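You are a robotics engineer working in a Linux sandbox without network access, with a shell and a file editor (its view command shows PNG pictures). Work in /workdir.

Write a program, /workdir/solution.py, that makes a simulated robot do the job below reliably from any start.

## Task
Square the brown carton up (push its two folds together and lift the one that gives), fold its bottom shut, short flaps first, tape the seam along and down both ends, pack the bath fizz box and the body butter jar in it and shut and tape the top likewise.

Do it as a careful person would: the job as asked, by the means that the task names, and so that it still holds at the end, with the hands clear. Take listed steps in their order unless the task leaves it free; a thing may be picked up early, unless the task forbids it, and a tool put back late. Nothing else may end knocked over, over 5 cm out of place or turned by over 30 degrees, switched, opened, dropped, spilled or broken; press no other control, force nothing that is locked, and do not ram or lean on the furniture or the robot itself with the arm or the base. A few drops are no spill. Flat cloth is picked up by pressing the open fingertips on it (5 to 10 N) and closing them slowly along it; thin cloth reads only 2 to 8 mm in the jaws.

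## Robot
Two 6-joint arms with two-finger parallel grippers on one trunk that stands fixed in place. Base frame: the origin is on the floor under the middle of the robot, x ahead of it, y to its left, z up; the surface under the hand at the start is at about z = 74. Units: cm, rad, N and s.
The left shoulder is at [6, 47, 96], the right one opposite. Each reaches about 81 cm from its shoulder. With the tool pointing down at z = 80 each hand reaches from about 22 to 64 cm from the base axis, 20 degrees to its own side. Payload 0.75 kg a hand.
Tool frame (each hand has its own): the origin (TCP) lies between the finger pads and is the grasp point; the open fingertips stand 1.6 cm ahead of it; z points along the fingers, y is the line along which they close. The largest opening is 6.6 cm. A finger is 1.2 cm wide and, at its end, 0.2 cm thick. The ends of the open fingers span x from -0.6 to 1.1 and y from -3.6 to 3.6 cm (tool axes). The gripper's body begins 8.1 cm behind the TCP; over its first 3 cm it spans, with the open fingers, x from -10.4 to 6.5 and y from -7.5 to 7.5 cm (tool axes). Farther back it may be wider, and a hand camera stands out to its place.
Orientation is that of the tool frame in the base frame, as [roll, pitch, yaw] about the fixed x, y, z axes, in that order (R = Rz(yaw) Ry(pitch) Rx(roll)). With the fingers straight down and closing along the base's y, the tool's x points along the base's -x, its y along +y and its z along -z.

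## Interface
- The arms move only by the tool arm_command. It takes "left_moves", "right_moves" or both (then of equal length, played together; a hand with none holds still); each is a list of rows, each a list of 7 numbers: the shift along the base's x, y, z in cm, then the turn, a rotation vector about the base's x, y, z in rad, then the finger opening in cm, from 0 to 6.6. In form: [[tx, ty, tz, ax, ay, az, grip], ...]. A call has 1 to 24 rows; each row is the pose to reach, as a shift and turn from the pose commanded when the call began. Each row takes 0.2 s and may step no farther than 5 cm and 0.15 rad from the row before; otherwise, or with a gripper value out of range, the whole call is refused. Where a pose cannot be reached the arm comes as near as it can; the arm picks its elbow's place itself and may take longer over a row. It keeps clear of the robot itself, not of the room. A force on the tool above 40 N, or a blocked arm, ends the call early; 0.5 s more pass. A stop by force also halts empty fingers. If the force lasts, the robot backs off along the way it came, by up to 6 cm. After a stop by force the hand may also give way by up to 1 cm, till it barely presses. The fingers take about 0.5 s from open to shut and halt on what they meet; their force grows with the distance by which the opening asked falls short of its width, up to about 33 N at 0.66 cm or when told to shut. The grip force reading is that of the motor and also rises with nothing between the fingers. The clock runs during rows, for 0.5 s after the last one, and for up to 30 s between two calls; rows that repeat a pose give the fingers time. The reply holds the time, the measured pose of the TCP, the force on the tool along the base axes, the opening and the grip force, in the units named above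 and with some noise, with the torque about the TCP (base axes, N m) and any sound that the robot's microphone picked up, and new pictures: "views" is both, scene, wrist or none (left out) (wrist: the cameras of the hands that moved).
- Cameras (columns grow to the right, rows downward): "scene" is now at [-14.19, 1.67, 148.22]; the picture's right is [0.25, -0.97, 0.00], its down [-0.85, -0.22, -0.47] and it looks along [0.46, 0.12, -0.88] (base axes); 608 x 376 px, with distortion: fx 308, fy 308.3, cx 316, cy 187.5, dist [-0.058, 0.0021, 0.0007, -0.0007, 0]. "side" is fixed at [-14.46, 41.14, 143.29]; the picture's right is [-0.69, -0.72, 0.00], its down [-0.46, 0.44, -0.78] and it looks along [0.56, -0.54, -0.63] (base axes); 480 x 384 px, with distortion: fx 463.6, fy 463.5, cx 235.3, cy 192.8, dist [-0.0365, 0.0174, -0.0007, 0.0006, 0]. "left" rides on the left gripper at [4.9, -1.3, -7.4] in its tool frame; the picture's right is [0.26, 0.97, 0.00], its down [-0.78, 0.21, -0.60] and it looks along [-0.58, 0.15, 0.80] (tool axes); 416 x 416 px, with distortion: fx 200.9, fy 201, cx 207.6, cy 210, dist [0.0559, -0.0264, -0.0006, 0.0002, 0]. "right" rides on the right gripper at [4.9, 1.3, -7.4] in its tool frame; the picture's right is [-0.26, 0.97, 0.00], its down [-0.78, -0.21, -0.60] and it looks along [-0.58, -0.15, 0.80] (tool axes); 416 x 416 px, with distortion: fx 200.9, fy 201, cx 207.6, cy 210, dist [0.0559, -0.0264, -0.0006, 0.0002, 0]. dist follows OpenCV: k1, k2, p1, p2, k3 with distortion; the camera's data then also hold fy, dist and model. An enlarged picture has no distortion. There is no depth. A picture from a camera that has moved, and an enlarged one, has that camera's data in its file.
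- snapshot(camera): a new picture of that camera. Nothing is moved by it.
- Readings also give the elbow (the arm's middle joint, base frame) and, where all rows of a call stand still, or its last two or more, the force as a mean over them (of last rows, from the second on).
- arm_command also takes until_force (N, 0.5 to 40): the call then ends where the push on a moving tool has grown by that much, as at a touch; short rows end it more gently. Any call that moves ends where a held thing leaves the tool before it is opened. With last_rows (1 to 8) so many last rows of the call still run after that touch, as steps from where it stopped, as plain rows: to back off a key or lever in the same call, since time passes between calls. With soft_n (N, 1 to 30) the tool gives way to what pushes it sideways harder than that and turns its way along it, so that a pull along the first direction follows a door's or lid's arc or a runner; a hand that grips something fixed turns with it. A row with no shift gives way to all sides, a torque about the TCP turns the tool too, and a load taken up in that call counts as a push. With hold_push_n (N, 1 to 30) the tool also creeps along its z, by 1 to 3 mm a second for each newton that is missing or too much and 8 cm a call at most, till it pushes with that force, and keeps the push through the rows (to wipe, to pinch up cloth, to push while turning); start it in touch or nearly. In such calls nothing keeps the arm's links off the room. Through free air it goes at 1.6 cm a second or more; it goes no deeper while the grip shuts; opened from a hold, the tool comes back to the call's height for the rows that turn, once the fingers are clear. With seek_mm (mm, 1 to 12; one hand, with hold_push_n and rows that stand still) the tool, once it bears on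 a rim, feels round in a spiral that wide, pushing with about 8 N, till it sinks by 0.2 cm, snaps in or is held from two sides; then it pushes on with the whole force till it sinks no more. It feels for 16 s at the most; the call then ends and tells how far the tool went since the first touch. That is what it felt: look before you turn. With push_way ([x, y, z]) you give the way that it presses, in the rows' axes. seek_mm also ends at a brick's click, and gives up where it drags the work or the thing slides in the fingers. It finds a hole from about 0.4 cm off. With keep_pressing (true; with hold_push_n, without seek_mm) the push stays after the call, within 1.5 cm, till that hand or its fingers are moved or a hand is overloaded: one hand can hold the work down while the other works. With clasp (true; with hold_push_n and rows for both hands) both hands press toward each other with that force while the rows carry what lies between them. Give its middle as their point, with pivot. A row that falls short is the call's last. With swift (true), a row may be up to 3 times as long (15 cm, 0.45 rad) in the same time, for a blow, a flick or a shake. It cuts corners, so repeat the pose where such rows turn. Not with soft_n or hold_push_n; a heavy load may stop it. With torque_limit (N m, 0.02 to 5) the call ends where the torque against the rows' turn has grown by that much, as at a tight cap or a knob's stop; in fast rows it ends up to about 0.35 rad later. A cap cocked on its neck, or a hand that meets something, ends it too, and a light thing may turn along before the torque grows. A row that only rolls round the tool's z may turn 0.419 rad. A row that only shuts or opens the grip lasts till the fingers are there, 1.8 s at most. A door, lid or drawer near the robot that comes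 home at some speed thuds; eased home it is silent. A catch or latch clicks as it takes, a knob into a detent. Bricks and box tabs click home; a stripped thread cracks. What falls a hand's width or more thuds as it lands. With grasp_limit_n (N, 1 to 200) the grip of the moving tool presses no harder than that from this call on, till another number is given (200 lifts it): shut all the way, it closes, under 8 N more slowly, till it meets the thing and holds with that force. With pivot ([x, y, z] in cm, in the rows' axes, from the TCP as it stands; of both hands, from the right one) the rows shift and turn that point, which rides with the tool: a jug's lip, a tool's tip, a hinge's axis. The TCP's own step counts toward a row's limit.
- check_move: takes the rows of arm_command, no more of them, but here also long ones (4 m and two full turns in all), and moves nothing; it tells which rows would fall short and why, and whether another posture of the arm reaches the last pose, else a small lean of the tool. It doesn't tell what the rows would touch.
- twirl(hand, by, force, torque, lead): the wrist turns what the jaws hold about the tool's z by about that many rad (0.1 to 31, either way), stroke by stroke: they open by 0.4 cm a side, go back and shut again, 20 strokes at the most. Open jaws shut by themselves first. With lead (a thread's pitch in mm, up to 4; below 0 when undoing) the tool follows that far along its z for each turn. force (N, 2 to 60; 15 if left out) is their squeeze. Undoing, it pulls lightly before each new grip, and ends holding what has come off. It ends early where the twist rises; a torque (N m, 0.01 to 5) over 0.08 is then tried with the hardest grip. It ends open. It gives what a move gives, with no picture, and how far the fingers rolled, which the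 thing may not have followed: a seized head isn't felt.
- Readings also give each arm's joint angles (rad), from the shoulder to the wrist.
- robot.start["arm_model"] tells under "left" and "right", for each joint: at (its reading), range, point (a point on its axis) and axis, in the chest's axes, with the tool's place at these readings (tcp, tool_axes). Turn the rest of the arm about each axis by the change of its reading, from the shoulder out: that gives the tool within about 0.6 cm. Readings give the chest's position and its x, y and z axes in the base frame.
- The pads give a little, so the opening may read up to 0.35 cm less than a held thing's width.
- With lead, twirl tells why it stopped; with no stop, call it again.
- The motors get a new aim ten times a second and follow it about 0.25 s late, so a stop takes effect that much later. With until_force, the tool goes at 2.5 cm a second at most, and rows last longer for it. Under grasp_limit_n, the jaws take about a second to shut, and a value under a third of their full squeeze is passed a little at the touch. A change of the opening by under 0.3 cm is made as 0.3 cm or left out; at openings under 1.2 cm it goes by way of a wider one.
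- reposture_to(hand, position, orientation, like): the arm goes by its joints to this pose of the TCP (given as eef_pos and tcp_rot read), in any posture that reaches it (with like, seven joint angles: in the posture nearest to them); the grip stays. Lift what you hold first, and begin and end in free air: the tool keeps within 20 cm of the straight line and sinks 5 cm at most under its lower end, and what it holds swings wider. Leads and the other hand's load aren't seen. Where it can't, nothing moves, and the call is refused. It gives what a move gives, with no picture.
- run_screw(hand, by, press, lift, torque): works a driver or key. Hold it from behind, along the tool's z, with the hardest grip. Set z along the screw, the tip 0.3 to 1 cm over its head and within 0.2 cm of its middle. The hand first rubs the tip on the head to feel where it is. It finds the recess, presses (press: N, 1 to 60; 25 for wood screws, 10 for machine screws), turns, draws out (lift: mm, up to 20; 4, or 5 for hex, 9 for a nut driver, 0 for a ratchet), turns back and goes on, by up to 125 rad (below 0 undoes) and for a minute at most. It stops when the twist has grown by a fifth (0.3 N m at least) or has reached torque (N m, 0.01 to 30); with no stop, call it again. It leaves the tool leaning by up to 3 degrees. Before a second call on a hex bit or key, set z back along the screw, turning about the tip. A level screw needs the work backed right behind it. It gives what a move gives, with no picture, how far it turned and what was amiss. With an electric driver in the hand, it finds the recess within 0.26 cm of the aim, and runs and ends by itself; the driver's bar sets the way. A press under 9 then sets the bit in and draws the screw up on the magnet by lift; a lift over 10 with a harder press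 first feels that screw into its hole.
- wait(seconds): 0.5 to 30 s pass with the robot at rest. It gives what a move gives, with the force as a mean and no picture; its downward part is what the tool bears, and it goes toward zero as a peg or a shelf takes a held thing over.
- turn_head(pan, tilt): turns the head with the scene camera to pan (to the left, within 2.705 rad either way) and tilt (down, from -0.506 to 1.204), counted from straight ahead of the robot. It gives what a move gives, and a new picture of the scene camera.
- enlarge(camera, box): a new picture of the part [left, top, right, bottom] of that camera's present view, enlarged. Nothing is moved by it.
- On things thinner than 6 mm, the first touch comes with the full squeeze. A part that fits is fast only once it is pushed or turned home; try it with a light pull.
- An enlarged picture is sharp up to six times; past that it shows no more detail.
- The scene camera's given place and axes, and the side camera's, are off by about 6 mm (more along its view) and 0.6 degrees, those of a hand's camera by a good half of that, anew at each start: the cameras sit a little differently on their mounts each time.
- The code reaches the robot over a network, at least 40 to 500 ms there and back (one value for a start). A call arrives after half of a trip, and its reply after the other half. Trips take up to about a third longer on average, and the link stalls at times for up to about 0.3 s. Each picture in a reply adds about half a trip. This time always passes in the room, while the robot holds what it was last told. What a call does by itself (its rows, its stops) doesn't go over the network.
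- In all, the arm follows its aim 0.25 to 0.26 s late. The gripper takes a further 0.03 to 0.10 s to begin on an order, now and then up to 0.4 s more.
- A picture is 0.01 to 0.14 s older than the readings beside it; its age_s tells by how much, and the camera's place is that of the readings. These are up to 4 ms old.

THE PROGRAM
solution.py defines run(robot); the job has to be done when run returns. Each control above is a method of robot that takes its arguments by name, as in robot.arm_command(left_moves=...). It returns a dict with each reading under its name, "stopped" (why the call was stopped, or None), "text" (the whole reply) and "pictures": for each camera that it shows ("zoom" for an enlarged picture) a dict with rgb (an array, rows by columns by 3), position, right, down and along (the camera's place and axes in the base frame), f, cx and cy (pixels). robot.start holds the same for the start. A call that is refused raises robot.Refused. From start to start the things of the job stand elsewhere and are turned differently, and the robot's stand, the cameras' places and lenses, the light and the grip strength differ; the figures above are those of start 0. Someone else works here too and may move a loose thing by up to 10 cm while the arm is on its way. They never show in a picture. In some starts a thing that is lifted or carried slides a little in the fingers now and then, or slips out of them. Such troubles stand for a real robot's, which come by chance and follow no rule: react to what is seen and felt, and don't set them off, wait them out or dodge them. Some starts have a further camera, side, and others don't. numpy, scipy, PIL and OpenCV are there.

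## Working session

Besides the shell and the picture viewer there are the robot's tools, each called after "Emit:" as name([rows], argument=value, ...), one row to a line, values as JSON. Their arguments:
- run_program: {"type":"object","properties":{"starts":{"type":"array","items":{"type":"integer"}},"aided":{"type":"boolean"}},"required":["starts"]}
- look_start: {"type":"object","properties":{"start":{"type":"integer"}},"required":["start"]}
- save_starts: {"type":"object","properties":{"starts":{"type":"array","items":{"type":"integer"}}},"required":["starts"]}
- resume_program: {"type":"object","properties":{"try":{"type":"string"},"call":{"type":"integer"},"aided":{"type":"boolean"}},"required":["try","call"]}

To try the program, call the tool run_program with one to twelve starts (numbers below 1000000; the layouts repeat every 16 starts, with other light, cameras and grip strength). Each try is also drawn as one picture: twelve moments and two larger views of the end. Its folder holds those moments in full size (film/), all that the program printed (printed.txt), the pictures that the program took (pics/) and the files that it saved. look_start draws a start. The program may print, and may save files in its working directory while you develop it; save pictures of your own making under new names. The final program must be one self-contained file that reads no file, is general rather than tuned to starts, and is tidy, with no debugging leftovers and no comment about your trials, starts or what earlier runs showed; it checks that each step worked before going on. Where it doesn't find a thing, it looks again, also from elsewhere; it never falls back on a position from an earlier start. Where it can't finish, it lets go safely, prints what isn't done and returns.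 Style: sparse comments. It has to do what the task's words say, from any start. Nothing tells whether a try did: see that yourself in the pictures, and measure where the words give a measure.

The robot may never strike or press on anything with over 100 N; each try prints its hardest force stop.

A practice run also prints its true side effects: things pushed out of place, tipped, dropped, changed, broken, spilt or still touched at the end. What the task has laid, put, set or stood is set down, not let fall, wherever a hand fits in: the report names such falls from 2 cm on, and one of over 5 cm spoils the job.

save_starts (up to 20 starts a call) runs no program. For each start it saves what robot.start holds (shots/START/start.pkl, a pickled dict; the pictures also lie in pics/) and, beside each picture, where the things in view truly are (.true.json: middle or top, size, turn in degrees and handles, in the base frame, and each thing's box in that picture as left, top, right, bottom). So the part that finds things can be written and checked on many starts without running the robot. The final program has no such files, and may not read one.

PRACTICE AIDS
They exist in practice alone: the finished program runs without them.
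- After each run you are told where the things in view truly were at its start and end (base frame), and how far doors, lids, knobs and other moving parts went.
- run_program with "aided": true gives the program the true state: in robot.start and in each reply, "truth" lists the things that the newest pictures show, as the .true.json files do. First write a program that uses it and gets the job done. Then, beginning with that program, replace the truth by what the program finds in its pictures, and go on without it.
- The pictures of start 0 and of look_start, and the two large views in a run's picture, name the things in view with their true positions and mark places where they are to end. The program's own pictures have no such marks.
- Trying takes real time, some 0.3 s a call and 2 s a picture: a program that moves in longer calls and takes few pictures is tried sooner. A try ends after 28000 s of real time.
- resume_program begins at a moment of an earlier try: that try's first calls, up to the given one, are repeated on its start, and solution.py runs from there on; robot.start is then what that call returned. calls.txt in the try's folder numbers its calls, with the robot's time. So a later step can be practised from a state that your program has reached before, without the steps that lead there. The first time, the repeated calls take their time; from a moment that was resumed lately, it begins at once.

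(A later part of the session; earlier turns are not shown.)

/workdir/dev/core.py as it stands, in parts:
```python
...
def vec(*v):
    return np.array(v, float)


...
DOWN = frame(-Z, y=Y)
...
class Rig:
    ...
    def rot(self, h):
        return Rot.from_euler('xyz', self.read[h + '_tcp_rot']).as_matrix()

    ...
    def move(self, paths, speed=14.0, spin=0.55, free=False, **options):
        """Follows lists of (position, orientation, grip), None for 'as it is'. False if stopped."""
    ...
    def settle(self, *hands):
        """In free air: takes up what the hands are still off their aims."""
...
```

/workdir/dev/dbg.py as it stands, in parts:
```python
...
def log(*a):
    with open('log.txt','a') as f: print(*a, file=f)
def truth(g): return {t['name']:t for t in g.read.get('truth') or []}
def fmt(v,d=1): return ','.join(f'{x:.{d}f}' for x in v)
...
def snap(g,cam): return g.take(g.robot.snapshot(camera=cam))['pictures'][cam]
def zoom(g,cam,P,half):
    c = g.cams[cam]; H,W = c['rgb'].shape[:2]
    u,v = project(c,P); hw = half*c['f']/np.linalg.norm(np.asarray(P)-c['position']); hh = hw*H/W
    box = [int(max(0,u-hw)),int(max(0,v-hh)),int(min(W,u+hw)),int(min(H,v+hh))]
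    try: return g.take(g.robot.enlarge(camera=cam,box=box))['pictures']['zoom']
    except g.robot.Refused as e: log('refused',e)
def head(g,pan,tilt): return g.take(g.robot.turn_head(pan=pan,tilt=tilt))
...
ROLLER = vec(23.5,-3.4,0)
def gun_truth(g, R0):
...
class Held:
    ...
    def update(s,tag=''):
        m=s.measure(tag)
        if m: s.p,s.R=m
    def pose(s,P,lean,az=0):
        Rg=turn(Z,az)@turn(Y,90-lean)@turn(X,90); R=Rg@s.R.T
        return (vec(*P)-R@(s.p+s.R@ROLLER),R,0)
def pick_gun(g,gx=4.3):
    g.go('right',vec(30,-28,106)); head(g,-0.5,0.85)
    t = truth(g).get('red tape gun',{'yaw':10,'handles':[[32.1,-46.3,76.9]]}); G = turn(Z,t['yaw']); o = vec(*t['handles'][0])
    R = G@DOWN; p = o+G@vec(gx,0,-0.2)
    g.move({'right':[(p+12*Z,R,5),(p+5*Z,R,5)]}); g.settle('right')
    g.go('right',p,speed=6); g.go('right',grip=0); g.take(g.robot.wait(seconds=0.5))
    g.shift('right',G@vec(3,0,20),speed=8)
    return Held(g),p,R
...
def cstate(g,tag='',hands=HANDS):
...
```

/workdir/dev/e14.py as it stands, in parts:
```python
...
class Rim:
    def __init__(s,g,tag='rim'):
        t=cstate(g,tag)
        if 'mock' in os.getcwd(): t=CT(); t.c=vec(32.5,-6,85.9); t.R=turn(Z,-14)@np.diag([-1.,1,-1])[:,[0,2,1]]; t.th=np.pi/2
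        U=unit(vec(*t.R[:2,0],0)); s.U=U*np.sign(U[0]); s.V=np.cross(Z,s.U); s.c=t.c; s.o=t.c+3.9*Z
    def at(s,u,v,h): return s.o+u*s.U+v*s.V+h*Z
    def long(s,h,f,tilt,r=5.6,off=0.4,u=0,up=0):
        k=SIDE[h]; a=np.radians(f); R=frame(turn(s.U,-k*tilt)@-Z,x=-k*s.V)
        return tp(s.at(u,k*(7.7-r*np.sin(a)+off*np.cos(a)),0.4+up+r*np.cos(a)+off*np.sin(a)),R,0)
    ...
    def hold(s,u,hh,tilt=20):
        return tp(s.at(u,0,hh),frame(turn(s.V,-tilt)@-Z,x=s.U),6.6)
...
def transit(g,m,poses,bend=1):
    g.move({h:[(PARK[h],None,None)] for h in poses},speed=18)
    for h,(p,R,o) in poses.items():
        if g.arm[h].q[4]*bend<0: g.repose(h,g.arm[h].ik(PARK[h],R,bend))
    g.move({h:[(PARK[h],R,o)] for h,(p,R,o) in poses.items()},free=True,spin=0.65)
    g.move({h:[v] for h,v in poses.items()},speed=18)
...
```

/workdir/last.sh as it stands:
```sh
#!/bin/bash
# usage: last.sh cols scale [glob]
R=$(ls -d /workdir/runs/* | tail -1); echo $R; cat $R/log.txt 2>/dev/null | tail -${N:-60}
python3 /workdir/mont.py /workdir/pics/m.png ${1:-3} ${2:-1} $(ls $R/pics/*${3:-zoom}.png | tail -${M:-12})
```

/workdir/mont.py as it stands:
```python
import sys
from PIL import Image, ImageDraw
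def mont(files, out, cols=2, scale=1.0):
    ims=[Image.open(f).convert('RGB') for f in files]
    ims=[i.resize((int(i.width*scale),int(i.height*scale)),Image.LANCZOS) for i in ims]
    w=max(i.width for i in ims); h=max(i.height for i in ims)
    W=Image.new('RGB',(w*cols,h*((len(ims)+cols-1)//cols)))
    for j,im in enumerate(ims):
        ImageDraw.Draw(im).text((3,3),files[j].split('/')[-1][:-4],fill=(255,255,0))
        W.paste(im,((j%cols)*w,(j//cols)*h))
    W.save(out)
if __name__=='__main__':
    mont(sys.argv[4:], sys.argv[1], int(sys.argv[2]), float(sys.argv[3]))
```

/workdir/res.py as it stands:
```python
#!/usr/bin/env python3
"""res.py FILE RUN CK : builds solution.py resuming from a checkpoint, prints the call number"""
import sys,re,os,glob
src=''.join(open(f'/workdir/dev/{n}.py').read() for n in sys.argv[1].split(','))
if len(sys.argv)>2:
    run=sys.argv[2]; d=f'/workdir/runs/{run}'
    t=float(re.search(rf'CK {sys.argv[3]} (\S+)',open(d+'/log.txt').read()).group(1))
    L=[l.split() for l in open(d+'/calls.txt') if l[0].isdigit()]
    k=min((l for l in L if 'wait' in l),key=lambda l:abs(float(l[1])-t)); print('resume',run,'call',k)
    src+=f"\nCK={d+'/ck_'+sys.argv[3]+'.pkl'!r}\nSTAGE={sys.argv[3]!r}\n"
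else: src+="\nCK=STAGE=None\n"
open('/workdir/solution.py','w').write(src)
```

Emit:
resume_program(try="029_start44", call=51, aided=true)

```text
start 44: the program ran to its end; ended at 190 s after 70 calls; force stops 0; side effects: none; picture: runs/031_start44/film.png
truly, at the start (base frame, cm): brown carton middle [34.7, -1.9, 74.2], turned -87.0 degrees; bath fizz box middle [46.5, 24.7, 77.4], turned -86.0 degrees; brown carton inside top [31.0, -2.1, 81.8], turned -87.0 degrees; body butter jar middle [37.4, 24.5, 77.6], turned -89.0 degrees; brown carton left wall middle [34.6, 1.1, 74.8], turned to 2.0 degrees (shut 90.0, open 0.0); order board middle [41.7, 24.6, 74.4], turned -89.0 degrees; brown carton left top flap middle [42.3, 1.5, 74.8], turned to 0.0 degrees (shut 90.0, open 0.0); brown carton left bottom flap middle [26.9, 0.6, 74.8], turned to 0.0 degrees (shut 90.0, open 0.0); brown carton front top flap middle [42.9, -1.5, 74.2], turned to 0.0 degrees (shut 90.0, open 0.0); brown carton front bottom flap middle [26.6, -2.4, 74.2], turned to 0.0 degrees (shut 90.0, open 0.0); brown carton back wall middle [35.6, -16.9, 75.1], turned to 178.0 degrees (shut 90.0, open 0.0); brown carton back top flap middle [43.7, -16.5, 75.1], turned to 0.0 degrees (shut 90.0, open 0.0); brown carton back bottom flap middle [27.4, -17.4, 75.1], turned to 0.0 degrees (shut 90.0, open 0.0); brown carton right wall middle [35.7, -19.9, 74.4], turned to 2.0 degrees (shut 90.0, open 0.0); brown carton right top flap middle [43.5, -19.5, 74.4], turned to -0.0 degrees (shut 90.0, open 0.0); brown carton right bottom flap middle [28.0, -20.3, 74.4], turned to -0.0 degrees (shut 90.0, open 0.0)
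truly, at the end (base frame, cm): brown carton middle [33.5, 1.7, 85.9], turned 168.0 degrees; bath fizz box middle [46.5, 24.7, 77.4], turned -86.0 degrees; brown carton inside top [31.9, -5.9, 89.6], turned 168.0 degrees; body butter jar middle [37.4, 24.5, 77.6], turned -89.0 degrees; brown carton front bottom flap middle [33.0, -0.6, 93.3], turned to 37.0 degrees (shut 90.0, open 0.0); brown carton back bottom flap middle [30.8, -10.9, 93.1], turned to 41.0 degrees (shut 90.0, open 0.0); brown carton left bottom flap middle [38.6, -7.3, 90.1], turned to 86.0 degrees (shut 90.0, open 0.0); brown carton right bottom flap middle [25.2, -4.4, 90.1], turned to 86.1 degrees (shut 90.0, open 0.0); brown carton back wall middle [30.3, -13.4, 85.9], turned to 90.1 degrees (shut 90.0, open 0.0); brown carton left wall middle [42.3, -8.1, 85.9], turned to 89.9 degrees (shut 90.0, open 0.0); brown carton right wall middle [21.4, -3.7, 85.9], turned to 89.9 degrees (shut 90.0, open 0.0); brown carton front top flap middle [33.5, 1.6, 77.8], turned to 1.1 degrees (shut 90.0, open 0.0); brown carton back top flap middle [30.3, -13.3, 77.8], turned to 1.5 degrees (shut 90.0, open 0.0); brown carton left top flap middle [42.3, -8.1, 78.2], turned to 0.0 degrees (shut 90.0, open 0.0); brown carton right top flap middle [21.5, -3.7, 78.2], turned to 0.5 degrees (shut 90.0, open 0.0); order board middle [41.7, 24.6, 74.4], turned -89.0 degrees
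truly, parts that move: brown carton left wall turns from 90 (shut) to 0 (open) degrees: 2 at the start, 2 to 90 on the way, 89.9 at the end; brown carton left top flap turns from 90 (shut) to 0 (open) degrees: 0 at the start, 0 to 0 on the way, 0 at the end; brown carton left bottom flap turns from 90 (shut) to 0 (open) degrees: 0 at the start, 0 to 115.5 on the way, 86 at the end; brown carton front top flap turns from 90 (shut) to 0 (open) degrees: 0 at the start, 0 to 2.3 on the way, 1.1 at the end; brown carton front bottom flap turns from 90 (shut) to 0 (open) degrees: 0 at the start, -99.5 to 80.5 on the way, 37 at the end; brown carton back wall turns from 90 (shut) to 0 (open) degrees: 178 at the start, 90 to 178 on the way, 90.1 at the end; brown carton back top flap turns from 90 (shut) to 0 (open) degrees: 0 at the start, 0 to 1.5 on the way, 1.5 at the end; brown carton back bottom flap turns from 90 (shut) to 0 (open) degrees: 0 at the start, -98.8 to 83.8 on the way, 41 at the end
```

```bash
cd /workdir && N=52 ./last.sh 4 0.7 | cut -c1-230 | sed 's/top=[^ ]* //; s/T\[[^]]*\] //'
```

```text
/workdir/runs/031_start44
rim t=81 c=32.9,-6.0,85.9 e1=-0.97,0.23,0.00 th=90 B[-0 0 0 0] | l 38.6,9.0,100.5 e=-0.2,0.2,-0.1 F=-0,-0,-7 | r 30.8,-22.0,100.4 e=-0.3,-0.0,-0.2 F=9,3,-8 
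ready t=98 c=32.9,-6.0,85.9 e1=-0.97,0.23,0.00 th=90 B[-0 0 0 0] | l 20.4,-2.7,90.2 e=0.3,0.3,-0.4 F=2,-10,-3 | r 45.5,-8.8,95.5 e=-0.2,0.2,0.0 F=24,15,3 
right 15 t=101 c=33.2,-6.3,86.1 e1=-0.97,0.24,-0.02 th=87 B[-0 0 2 18] | l 21.9,-3.5,90.5 e=-0.1,-0.0,-0.0 F=-5,14,2 | r 42.3,-8.2,95.7 e=0.5,-0.2,0.3 F=23,11,3 
right 30 t=102 c=33.2,-6.5,86.3 e1=-0.97,0.25,-0.05 th=85 B[-0 0 3 33] | l 21.9,-3.5,90.5 e=-0.2,-0.0,-0.1 F=-4,13,0 | r 41.5,-8.0,95.1 e=0.4,-0.3,0.6 F=21,10,4 
right 60 t=104 c=33.0,-6.4,85.9 e1=-0.97,0.25,-0.00 th=86 B[-2 0 2 60] | l 22.0,-3.5,90.5 e=-0.1,-0.0,-0.1 F=-5,12,2 | r 41.3,-7.6,91.7 e=-0.1,0.0,0.2 F=-5,-3,8 
right 90 t=105 c=33.4,-6.3,85.9 e1=-0.97,0.25,0.00 th=87 B[-2 0 2 84] | l 22.2,-3.4,90.5 e=0.2,0.0,-0.1 F=-3,12,0 | r 41.5,-7.4,89.2 e=-0.1,0.3,0.3 F=3,3,9 
right 105 t=106 c=33.2,-6.3,85.9 e1=-0.97,0.25,-0.00 th=88 B[-2 0 2 100] | l 22.1,-3.5,90.5 e=0.1,-0.0,-0.1 F=-5,12,1 | r 41.8,-7.6,88.2 e=0.3,0.1,0.2 F=8,3,8 
left 15 t=110 c=33.1,-6.5,85.9 e1=-0.97,0.24,0.00 th=87 B[-2 0 14 101] | l 23.3,-4.0,95.3 e=-0.7,-0.1,-0.1 F=-8,16,-1 | r 41.8,-7.6,88.2 e=0.3,0.1,0.1 F=6,0,8 
left 30 t=110 c=33.2,-6.6,86.0 e1=-0.97,0.24,0.02 th=88 B[-2 0 29 102] | l 24.0,-4.3,94.7 e=-0.6,-0.2,0.2 F=-7,14,1 | r 41.8,-7.7,88.2 e=0.3,0.0,0.1 F=3,-1,7 
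left 60 t=112 c=33.1,-6.3,85.9 e1=-0.97,0.25,-0.00 th=88 B[-2 0 60 101] | l 24.6,-4.3,92.0 e=0.1,-0.0,0.6 F=1,-4,9 | r 41.6,-7.5,88.2 e=0.2,0.2,0.1 F=4,1,7 
left 90 t=114 c=33.1,-6.3,85.9 e1=-0.97,0.25,0.00 th=88 B[-2 0 87 101] | l 24.6,-4.3,89.5 e=0.3,-0.0,0.7 F=3,-5,9 | r 41.6,-7.5,88.2 e=0.2,0.2,0.1 F=3,1,6 
left 105 t=115 c=33.0,-6.3,85.9 e1=-0.97,0.25,0.00 th=89 B[-2 0 97 102] | l 24.6,-4.3,89.0 e=0.2,-0.1,0.9 F=-3,-0,12 | r 41.6,-7.5,88.1 e=0.1,0.2,0.1 F=3,2,7 
120 t=116 c=32.9,-6.4,85.9 e1=-0.97,0.25,0.00 th=89 B[-2 0 119 116] | l 24.2,-4.3,87.7 e=-0.1,0.0,-0.0 F=1,-5,3 | r 41.8,-7.6,87.3 e=-0.0,0.1,0.0 F=-1,-0,1  STOP row 2 (right hand): the held thing le
back t=119 c=32.8,-6.3,85.9 e1=-0.97,0.25,-0.00 th=89 B[-2 0 62 64] | l 22.4,-3.8,97.3 e=-0.3,0.1,-0.2 F=1,-1,-7 | r 43.1,-8.0,97.3 e=0.0,0.1,-0.3 F=-2,1,-7 
shorts t=119 c=32.8,-6.3,85.9 e1=-0.97,0.25,-0.00 th=89 B[-2 0 62 64] | l 22.4,-3.8,97.3 e=-0.3,0.1,-0.2 F=1,-1,-7 | r 43.1,-8.0,97.3 e=0.0,0.1,-0.3 F=-2,1,-7 
CK shorts 120.2
rim t=120 c=32.8,-6.3,85.9 e1=-0.97,0.25,-0.00 th=89 B[-2 0 62 64] | l 22.4,-3.8,97.3 e=-0.3,0.1,-0.2 F=1,-0,-8 | r 43.1,-8.0,97.3 e=0.0,0.1,-0.3 F=-2,-1,-7 
ready t=133 c=33.2,-6.2,85.9 e1=-0.97,0.25,0.00 th=89 B[-5 -4 61 63] | l 34.2,-1.0,95.1 e=0.1,0.2,-0.1 F=-12,12,-3 | r 31.6,-11.4,95.1 e=0.1,-0.1,-0.1 F=-8,-7,-2 
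f -30 t=135 c=32.9,-6.3,85.9 e1=-0.97,0.24,0.00 th=89 B[-30 -28 61 63] | l 34.9,3.0,95.5 e=-0.4,-0.3,0.1 F=10,-20,1 | r 30.3,-15.8,95.5 e=-0.0,0.2,0.2 F=9,14,2 
f -60 t=137 c=32.9,-6.2,85.9 e1=-0.97,0.24,0.00 th=89 B[-48 -49 61 63] | l 35.7,5.2,94.5 e=-0.2,-0.3,1.0 F=10,-15,5 | r 29.9,-17.9,94.2 e=0.2,0.2,0.6 F=9,11,5 
f -90 t=138 c=32.9,-6.2,85.9 e1=-0.97,0.24,0.00 th=89 B[-87 -84 61 63] | l 36.3,6.6,90.9 e=0.1,0.1,0.1 F=-2,0,5 | r 29.6,-19.1,90.9 e=0.1,0.0,0.1 F=-1,3,10 
f -105 t=140 c=32.9,-6.2,85.9 e1=-0.97,0.24,0.00 th=89 B[-99 -99 61 63] | l 36.4,6.6,89.6 e=0.2,0.1,0.3 F=2,-2,9 | r 29.6,-19.1,89.4 e=0.1,0.0,0.0 F=1,1,10 
back t=142 c=32.9,-6.2,85.9 e1=-0.97,0.24,0.00 th=89 B[-50 -50 61 63] | l 35.9,5.3,101.2 e=0.1,0.4,-0.0 F=1,0,-7 | r 30.0,-17.8,101.2 e=0.0,-0.3,-0.1 F=1,-0,-8 
splayed t=142 c=32.9,-6.2,85.9 e1=-0.97,0.24,0.00 th=89 B[-50 -50 61 63] | l 35.9,5.3,101.2 e=0.1,0.4,-0.0 F=1,0,-7 | r 30.0,-17.8,101.2 e=0.0,-0.3,-0.1 F=1,-0,-8 
CK splayed 143.5
rim t=144 c=32.9,-6.2,85.9 e1=-0.97,0.24,0.00 th=89 B[-50 -50 61 63] | l 35.9,5.3,101.3 e=0.1,0.4,0.0 F=-1,0,-8 | r 30.0,-17.8,101.2 e=0.0,-0.3,-0.1 F=0,0,-8 
ready t=151 c=32.9,-6.1,85.9 e1=-0.97,0.24,-0.00 th=89 B[-50 -50 62 63] | l 35.5,-4.3,93.4 e=0.2,0.1,-0.0 F=9,-19,1 | r 31.6,-23.5,90.3 e=-0.1,0.0,-0.3 F=2,-1,-6 
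wedge 2.5 t=153 c=32.5,-5.9,85.9 e1=-0.97,0.22,-0.00 th=89 B[-50 -50 76 66] | l 35.9,-4.3,91.2 e=0.6,0.1,0.3 F=2,-2,8 | r 31.6,-23.5,90.3 e=-0.1,0.0,-0.4 F=1,-1,-6 
wedge 1 t=154 c=32.4,-5.8,85.9 e1=-0.97,0.22,-0.00 th=89 B[-50 -50 86 79] | l 36.0,-4.4,89.9 e=0.7,0.1,0.5 F=2,-3,7 | r 31.6,-23.5,90.3 e=-0.1,0.0,-0.4 F=3,-2,-6 
wedge -0.2 t=155 c=32.2,-5.9,85.9 e1=-0.98,0.22,-0.00 th=89 B[-50 -50 95 92] | l 35.8,-4.4,88.7 e=0.7,0.0,0.5 F=3,-4,8 | r 31.6,-23.5,90.3 e=-0.1,0.0,-0.4 F=2,-2,-6 
right -55 t=157 c=32.1,-5.8,85.9 e1=-0.98,0.22,-0.00 th=89 B[-50 -42 96 94] | l 35.7,-4.4,88.6 e=0.6,0.1,0.4 F=4,-3,7 | r 32.9,-18.8,93.1 e=0.0,0.2,0.0 F=0,0,-8 
right -25 t=159 c=32.1,-5.9,86.0 e1=-0.98,0.22,-0.00 th=89 B[-50 -21 96 94] | l 35.7,-4.3,88.6 e=0.6,0.1,0.4 F=3,-2,7 | r 33.3,-16.9,95.0 e=-0.0,0.1,-0.1 F=-9,-9,-3 
right 0 t=160 c=32.1,-5.8,86.0 e1=-0.98,0.22,-0.00 th=89 B[-50 2 96 95] | l 35.7,-4.3,88.6 e=0.6,0.1,0.4 F=3,-2,8 | r 34.0,-14.7,95.7 e=0.1,0.1,-0.1 F=-8,-10,-1 
right 30 t=161 c=32.1,-5.8,85.9 e1=-0.98,0.22,-0.00 th=89 B[-50 28 96 94] | l 35.7,-4.3,88.6 e=0.6,0.1,0.4 F=3,-2,6 | r 34.7,-11.9,95.3 e=0.1,0.1,0.0 F=-8,-10,1 
right 60 t=163 c=32.1,-5.7,85.9 e1=-0.98,0.22,-0.00 th=89 B[-50 54 96 94] | l 35.7,-4.3,88.6 e=0.6,0.1,0.4 F=3,-1,7 | r 35.2,-9.6,93.5 e=0.0,0.2,0.1 F=-8,-12,4 
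right 90 t=164 c=32.1,-5.6,85.9 e1=-0.98,0.22,0.00 th=89 B[-50 80 96 94] | l 35.7,-4.3,88.6 e=0.6,0.1,0.4 F=2,-2,7 | r 35.4,-8.4,91.2 e=0.0,0.5,0.6 F=3,2,9 
out t=167 c=31.9,-5.7,85.9 e1=-0.98,0.21,0.00 th=90 B[-50 82 89 89] | l 33.4,-3.9,97.6 e=0.0,0.1,0.2 F=0,0,-7 | r 35.3,-8.4,91.1 e=-0.0,0.5,0.5 F=4,2,9 
left -25 t=177 c=31.9,-5.7,85.9 e1=-0.98,0.21,0.00 th=90 B[-22 83 89 89] | l 34.4,4.7,95.4 e=0.3,0.2,0.3 F=-10,11,-1 | r 35.3,-8.4,91.0 e=-0.0,0.4,0.3 F=3,-0,7 
left 30 t=179 c=31.9,-5.8,85.9 e1=-0.98,0.21,-0.00 th=90 B[26 83 89 89] | l 33.6,-0.5,95.6 e=0.5,0.1,0.4 F=-8,13,-1 | r 35.3,-8.5,90.9 e=-0.0,0.4,0.3 F=3,0,7 
left 90 t=182 c=31.9,-5.8,85.9 e1=-0.98,0.21,-0.00 th=90 B[80 84 89 89] | l 32.8,-3.9,91.6 e=0.4,-0.2,1.0 F=2,-1,10 | r 35.3,-8.5,90.9 e=-0.0,0.4,0.3 F=1,-0,7 
back t=188 c=31.9,-5.9,85.9 e1=-0.98,0.21,-0.00 th=90 B[37 41 86 86] | l 33.8,2.5,102.3 e=0.1,0.3,0.5 F=-0,-0,-7 | r 34.1,-14.8,102.1 e=0.1,-0.0,0.3 F=-1,1,-9 
longs t=188 c=31.9,-5.9,85.9 e1=-0.98,0.21,-0.00 th=90 B[37 41 86 86] | l 33.8,2.5,102.3 e=0.1,0.3,0.5 F=-0,-0,-7 | r 34.1,-14.8,102.1 e=0.1,-0.0,0.3 F=-1,1,-9 
CK longs 189.8
```

View /workdir/pics/m.png

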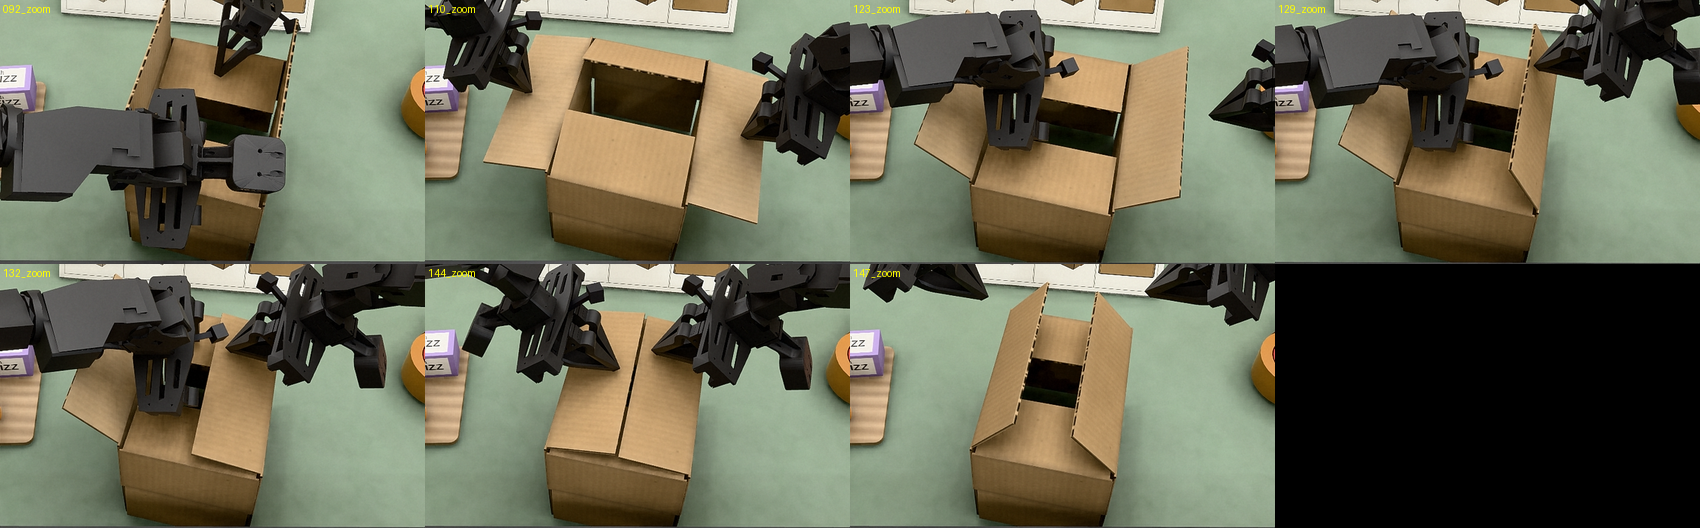

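```bash
cd /workdir && cat > dev/e15.py <<'E'
SEEN=set()
def news(g):
    for n,t in truth(g).items():
        if 'carton' not in n and n not in SEEN or 'tape' in n and 'gun' not in n: log('   NEW',{k:v for k,v in t.items() if k!='box'})
        SEEN.add(n)
    for k,v in g.read.items():
        if k not in SEEN and k not in('pictures','truth','text') and not k.startswith(('left_','right_')): log('   KEY',k,str(v)[:150])
        if 'sound' not in k: SEEN.add(k)
def holding(g):
    m=Rim(g)
    g.move({'right':[m.long('right',f,40,u=3) for f in (15,35,55,75,92)]},speed=6)
    p,R,o=m.hold(-6.5,9); transit(g,m,{'left':(p+1.5*m.V,R,o)})
    for hh,v in ((4,1.5),(1.5,0.5),(0.3,0),(-0.5,0)):
        p,R,o=m.hold(-6.5,hh); g.move({'left':[(p+v*m.V,R,o)]},speed=4); cstate(g,f'hold {hh}')
    g.move({'right':[m.long('right',90,40,u=3,up=3),m.long('right',60,40,u=3,up=9)]},speed=8); cstate(g,'alone'); zoom(g,'scene',m.c,26)
    transit(g,m,{'right':(vec(30,-30,106),DOWN,5)})
    H,p,R=pick_gun(g); head(g,-0.25,0.85); H.update('lifted')
    g.arm['right'].gun=(H.p,H.R,p,R)
def taping(g):
    snap(g,'scene'); m=Rim(g); H=Held(g); az=np.degrees(np.arctan2(m.U[1],m.U[0]))
    if 'mock' not in os.getcwd(): H.p,H.R=g.arm['right'].gun[:2]
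    def P(u,h,lean,v=0): return H.pose(m.at(u,v,h),lean,az)
    def step(tag,*ps,speed=4,pic=False):
        ok=g.move({'right':[P(*p) for p in ps]},speed=speed); cstate(g,tag); news(g)
        t=gun_truth(g,g.rot('right')@H.R)
        if t: r=t[0]+t[1]@ROLLER-m.o; log(f'      roller u,v,h={r@m.U:.1f},{r@m.V:.1f},{r[2]:.1f} lean={np.degrees(np.arctan2(t[1][:,0]@m.U,-t[1][2,0])):.0f} axis={fmt(t[1][:,2],2)}')
        if pic: zoom(g,'scene',m.c,24)
    g.move({'right':[P(9,6,-10,-16)]},free=True); snap(g,'scene'); H.update('upright')
    g.move({'right':[P(14.5,0,-12,-12),P(14.5,-5.5,-15)]},speed=10); g.settle('right'); H.update('far')
    step('touch',(11.9,-5.5,-15),speed=2); step('press',(11.4,-5.5,-15),speed=2); snap(g,'right')
    step('up',(11.4,-2.5,-15)); step('up',(11.4,0.5,-12))
    step('corner',(11.2,1.2,-10),(10.5,1.4,-8),speed=2)
    step('top',(6,1.3,-5),pic=True); step('top',(1.5,1.3,0),pic=True); snap(g,'right')
    g.arm['right'].rim=m.__dict__
STAGES=[('longs',None),('holding',holding),('half',taping)]
E
sed -i 's/t.c=vec(32.5,-6,85.9); t.R=turn(Z,-14)/t.c=vec(31.9,-5.9,85.9); t.R=turn(Z,-12)/' dev/e14.py
./res.py core,dbg,e11,e14,e15 031_start44 longs && python3 dev/mock.py 12 2>&1 | tail -5
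```

```text
resume 031_start44 call ['121', '189.8', 's', 'wait']
calls 44 clock 73
left qmin [ 0.51 -0.28  1.02 -0.33  1.08 -2.3 ] qmax [1.32 0.62 1.94 0.71 1.44 1.93]
right qmin [ 0.05 -0.56  0.97 -0.03  0.49 -0.13] qmax [0.79 0.64 2.29 0.94 1.59 2.3 ]
```

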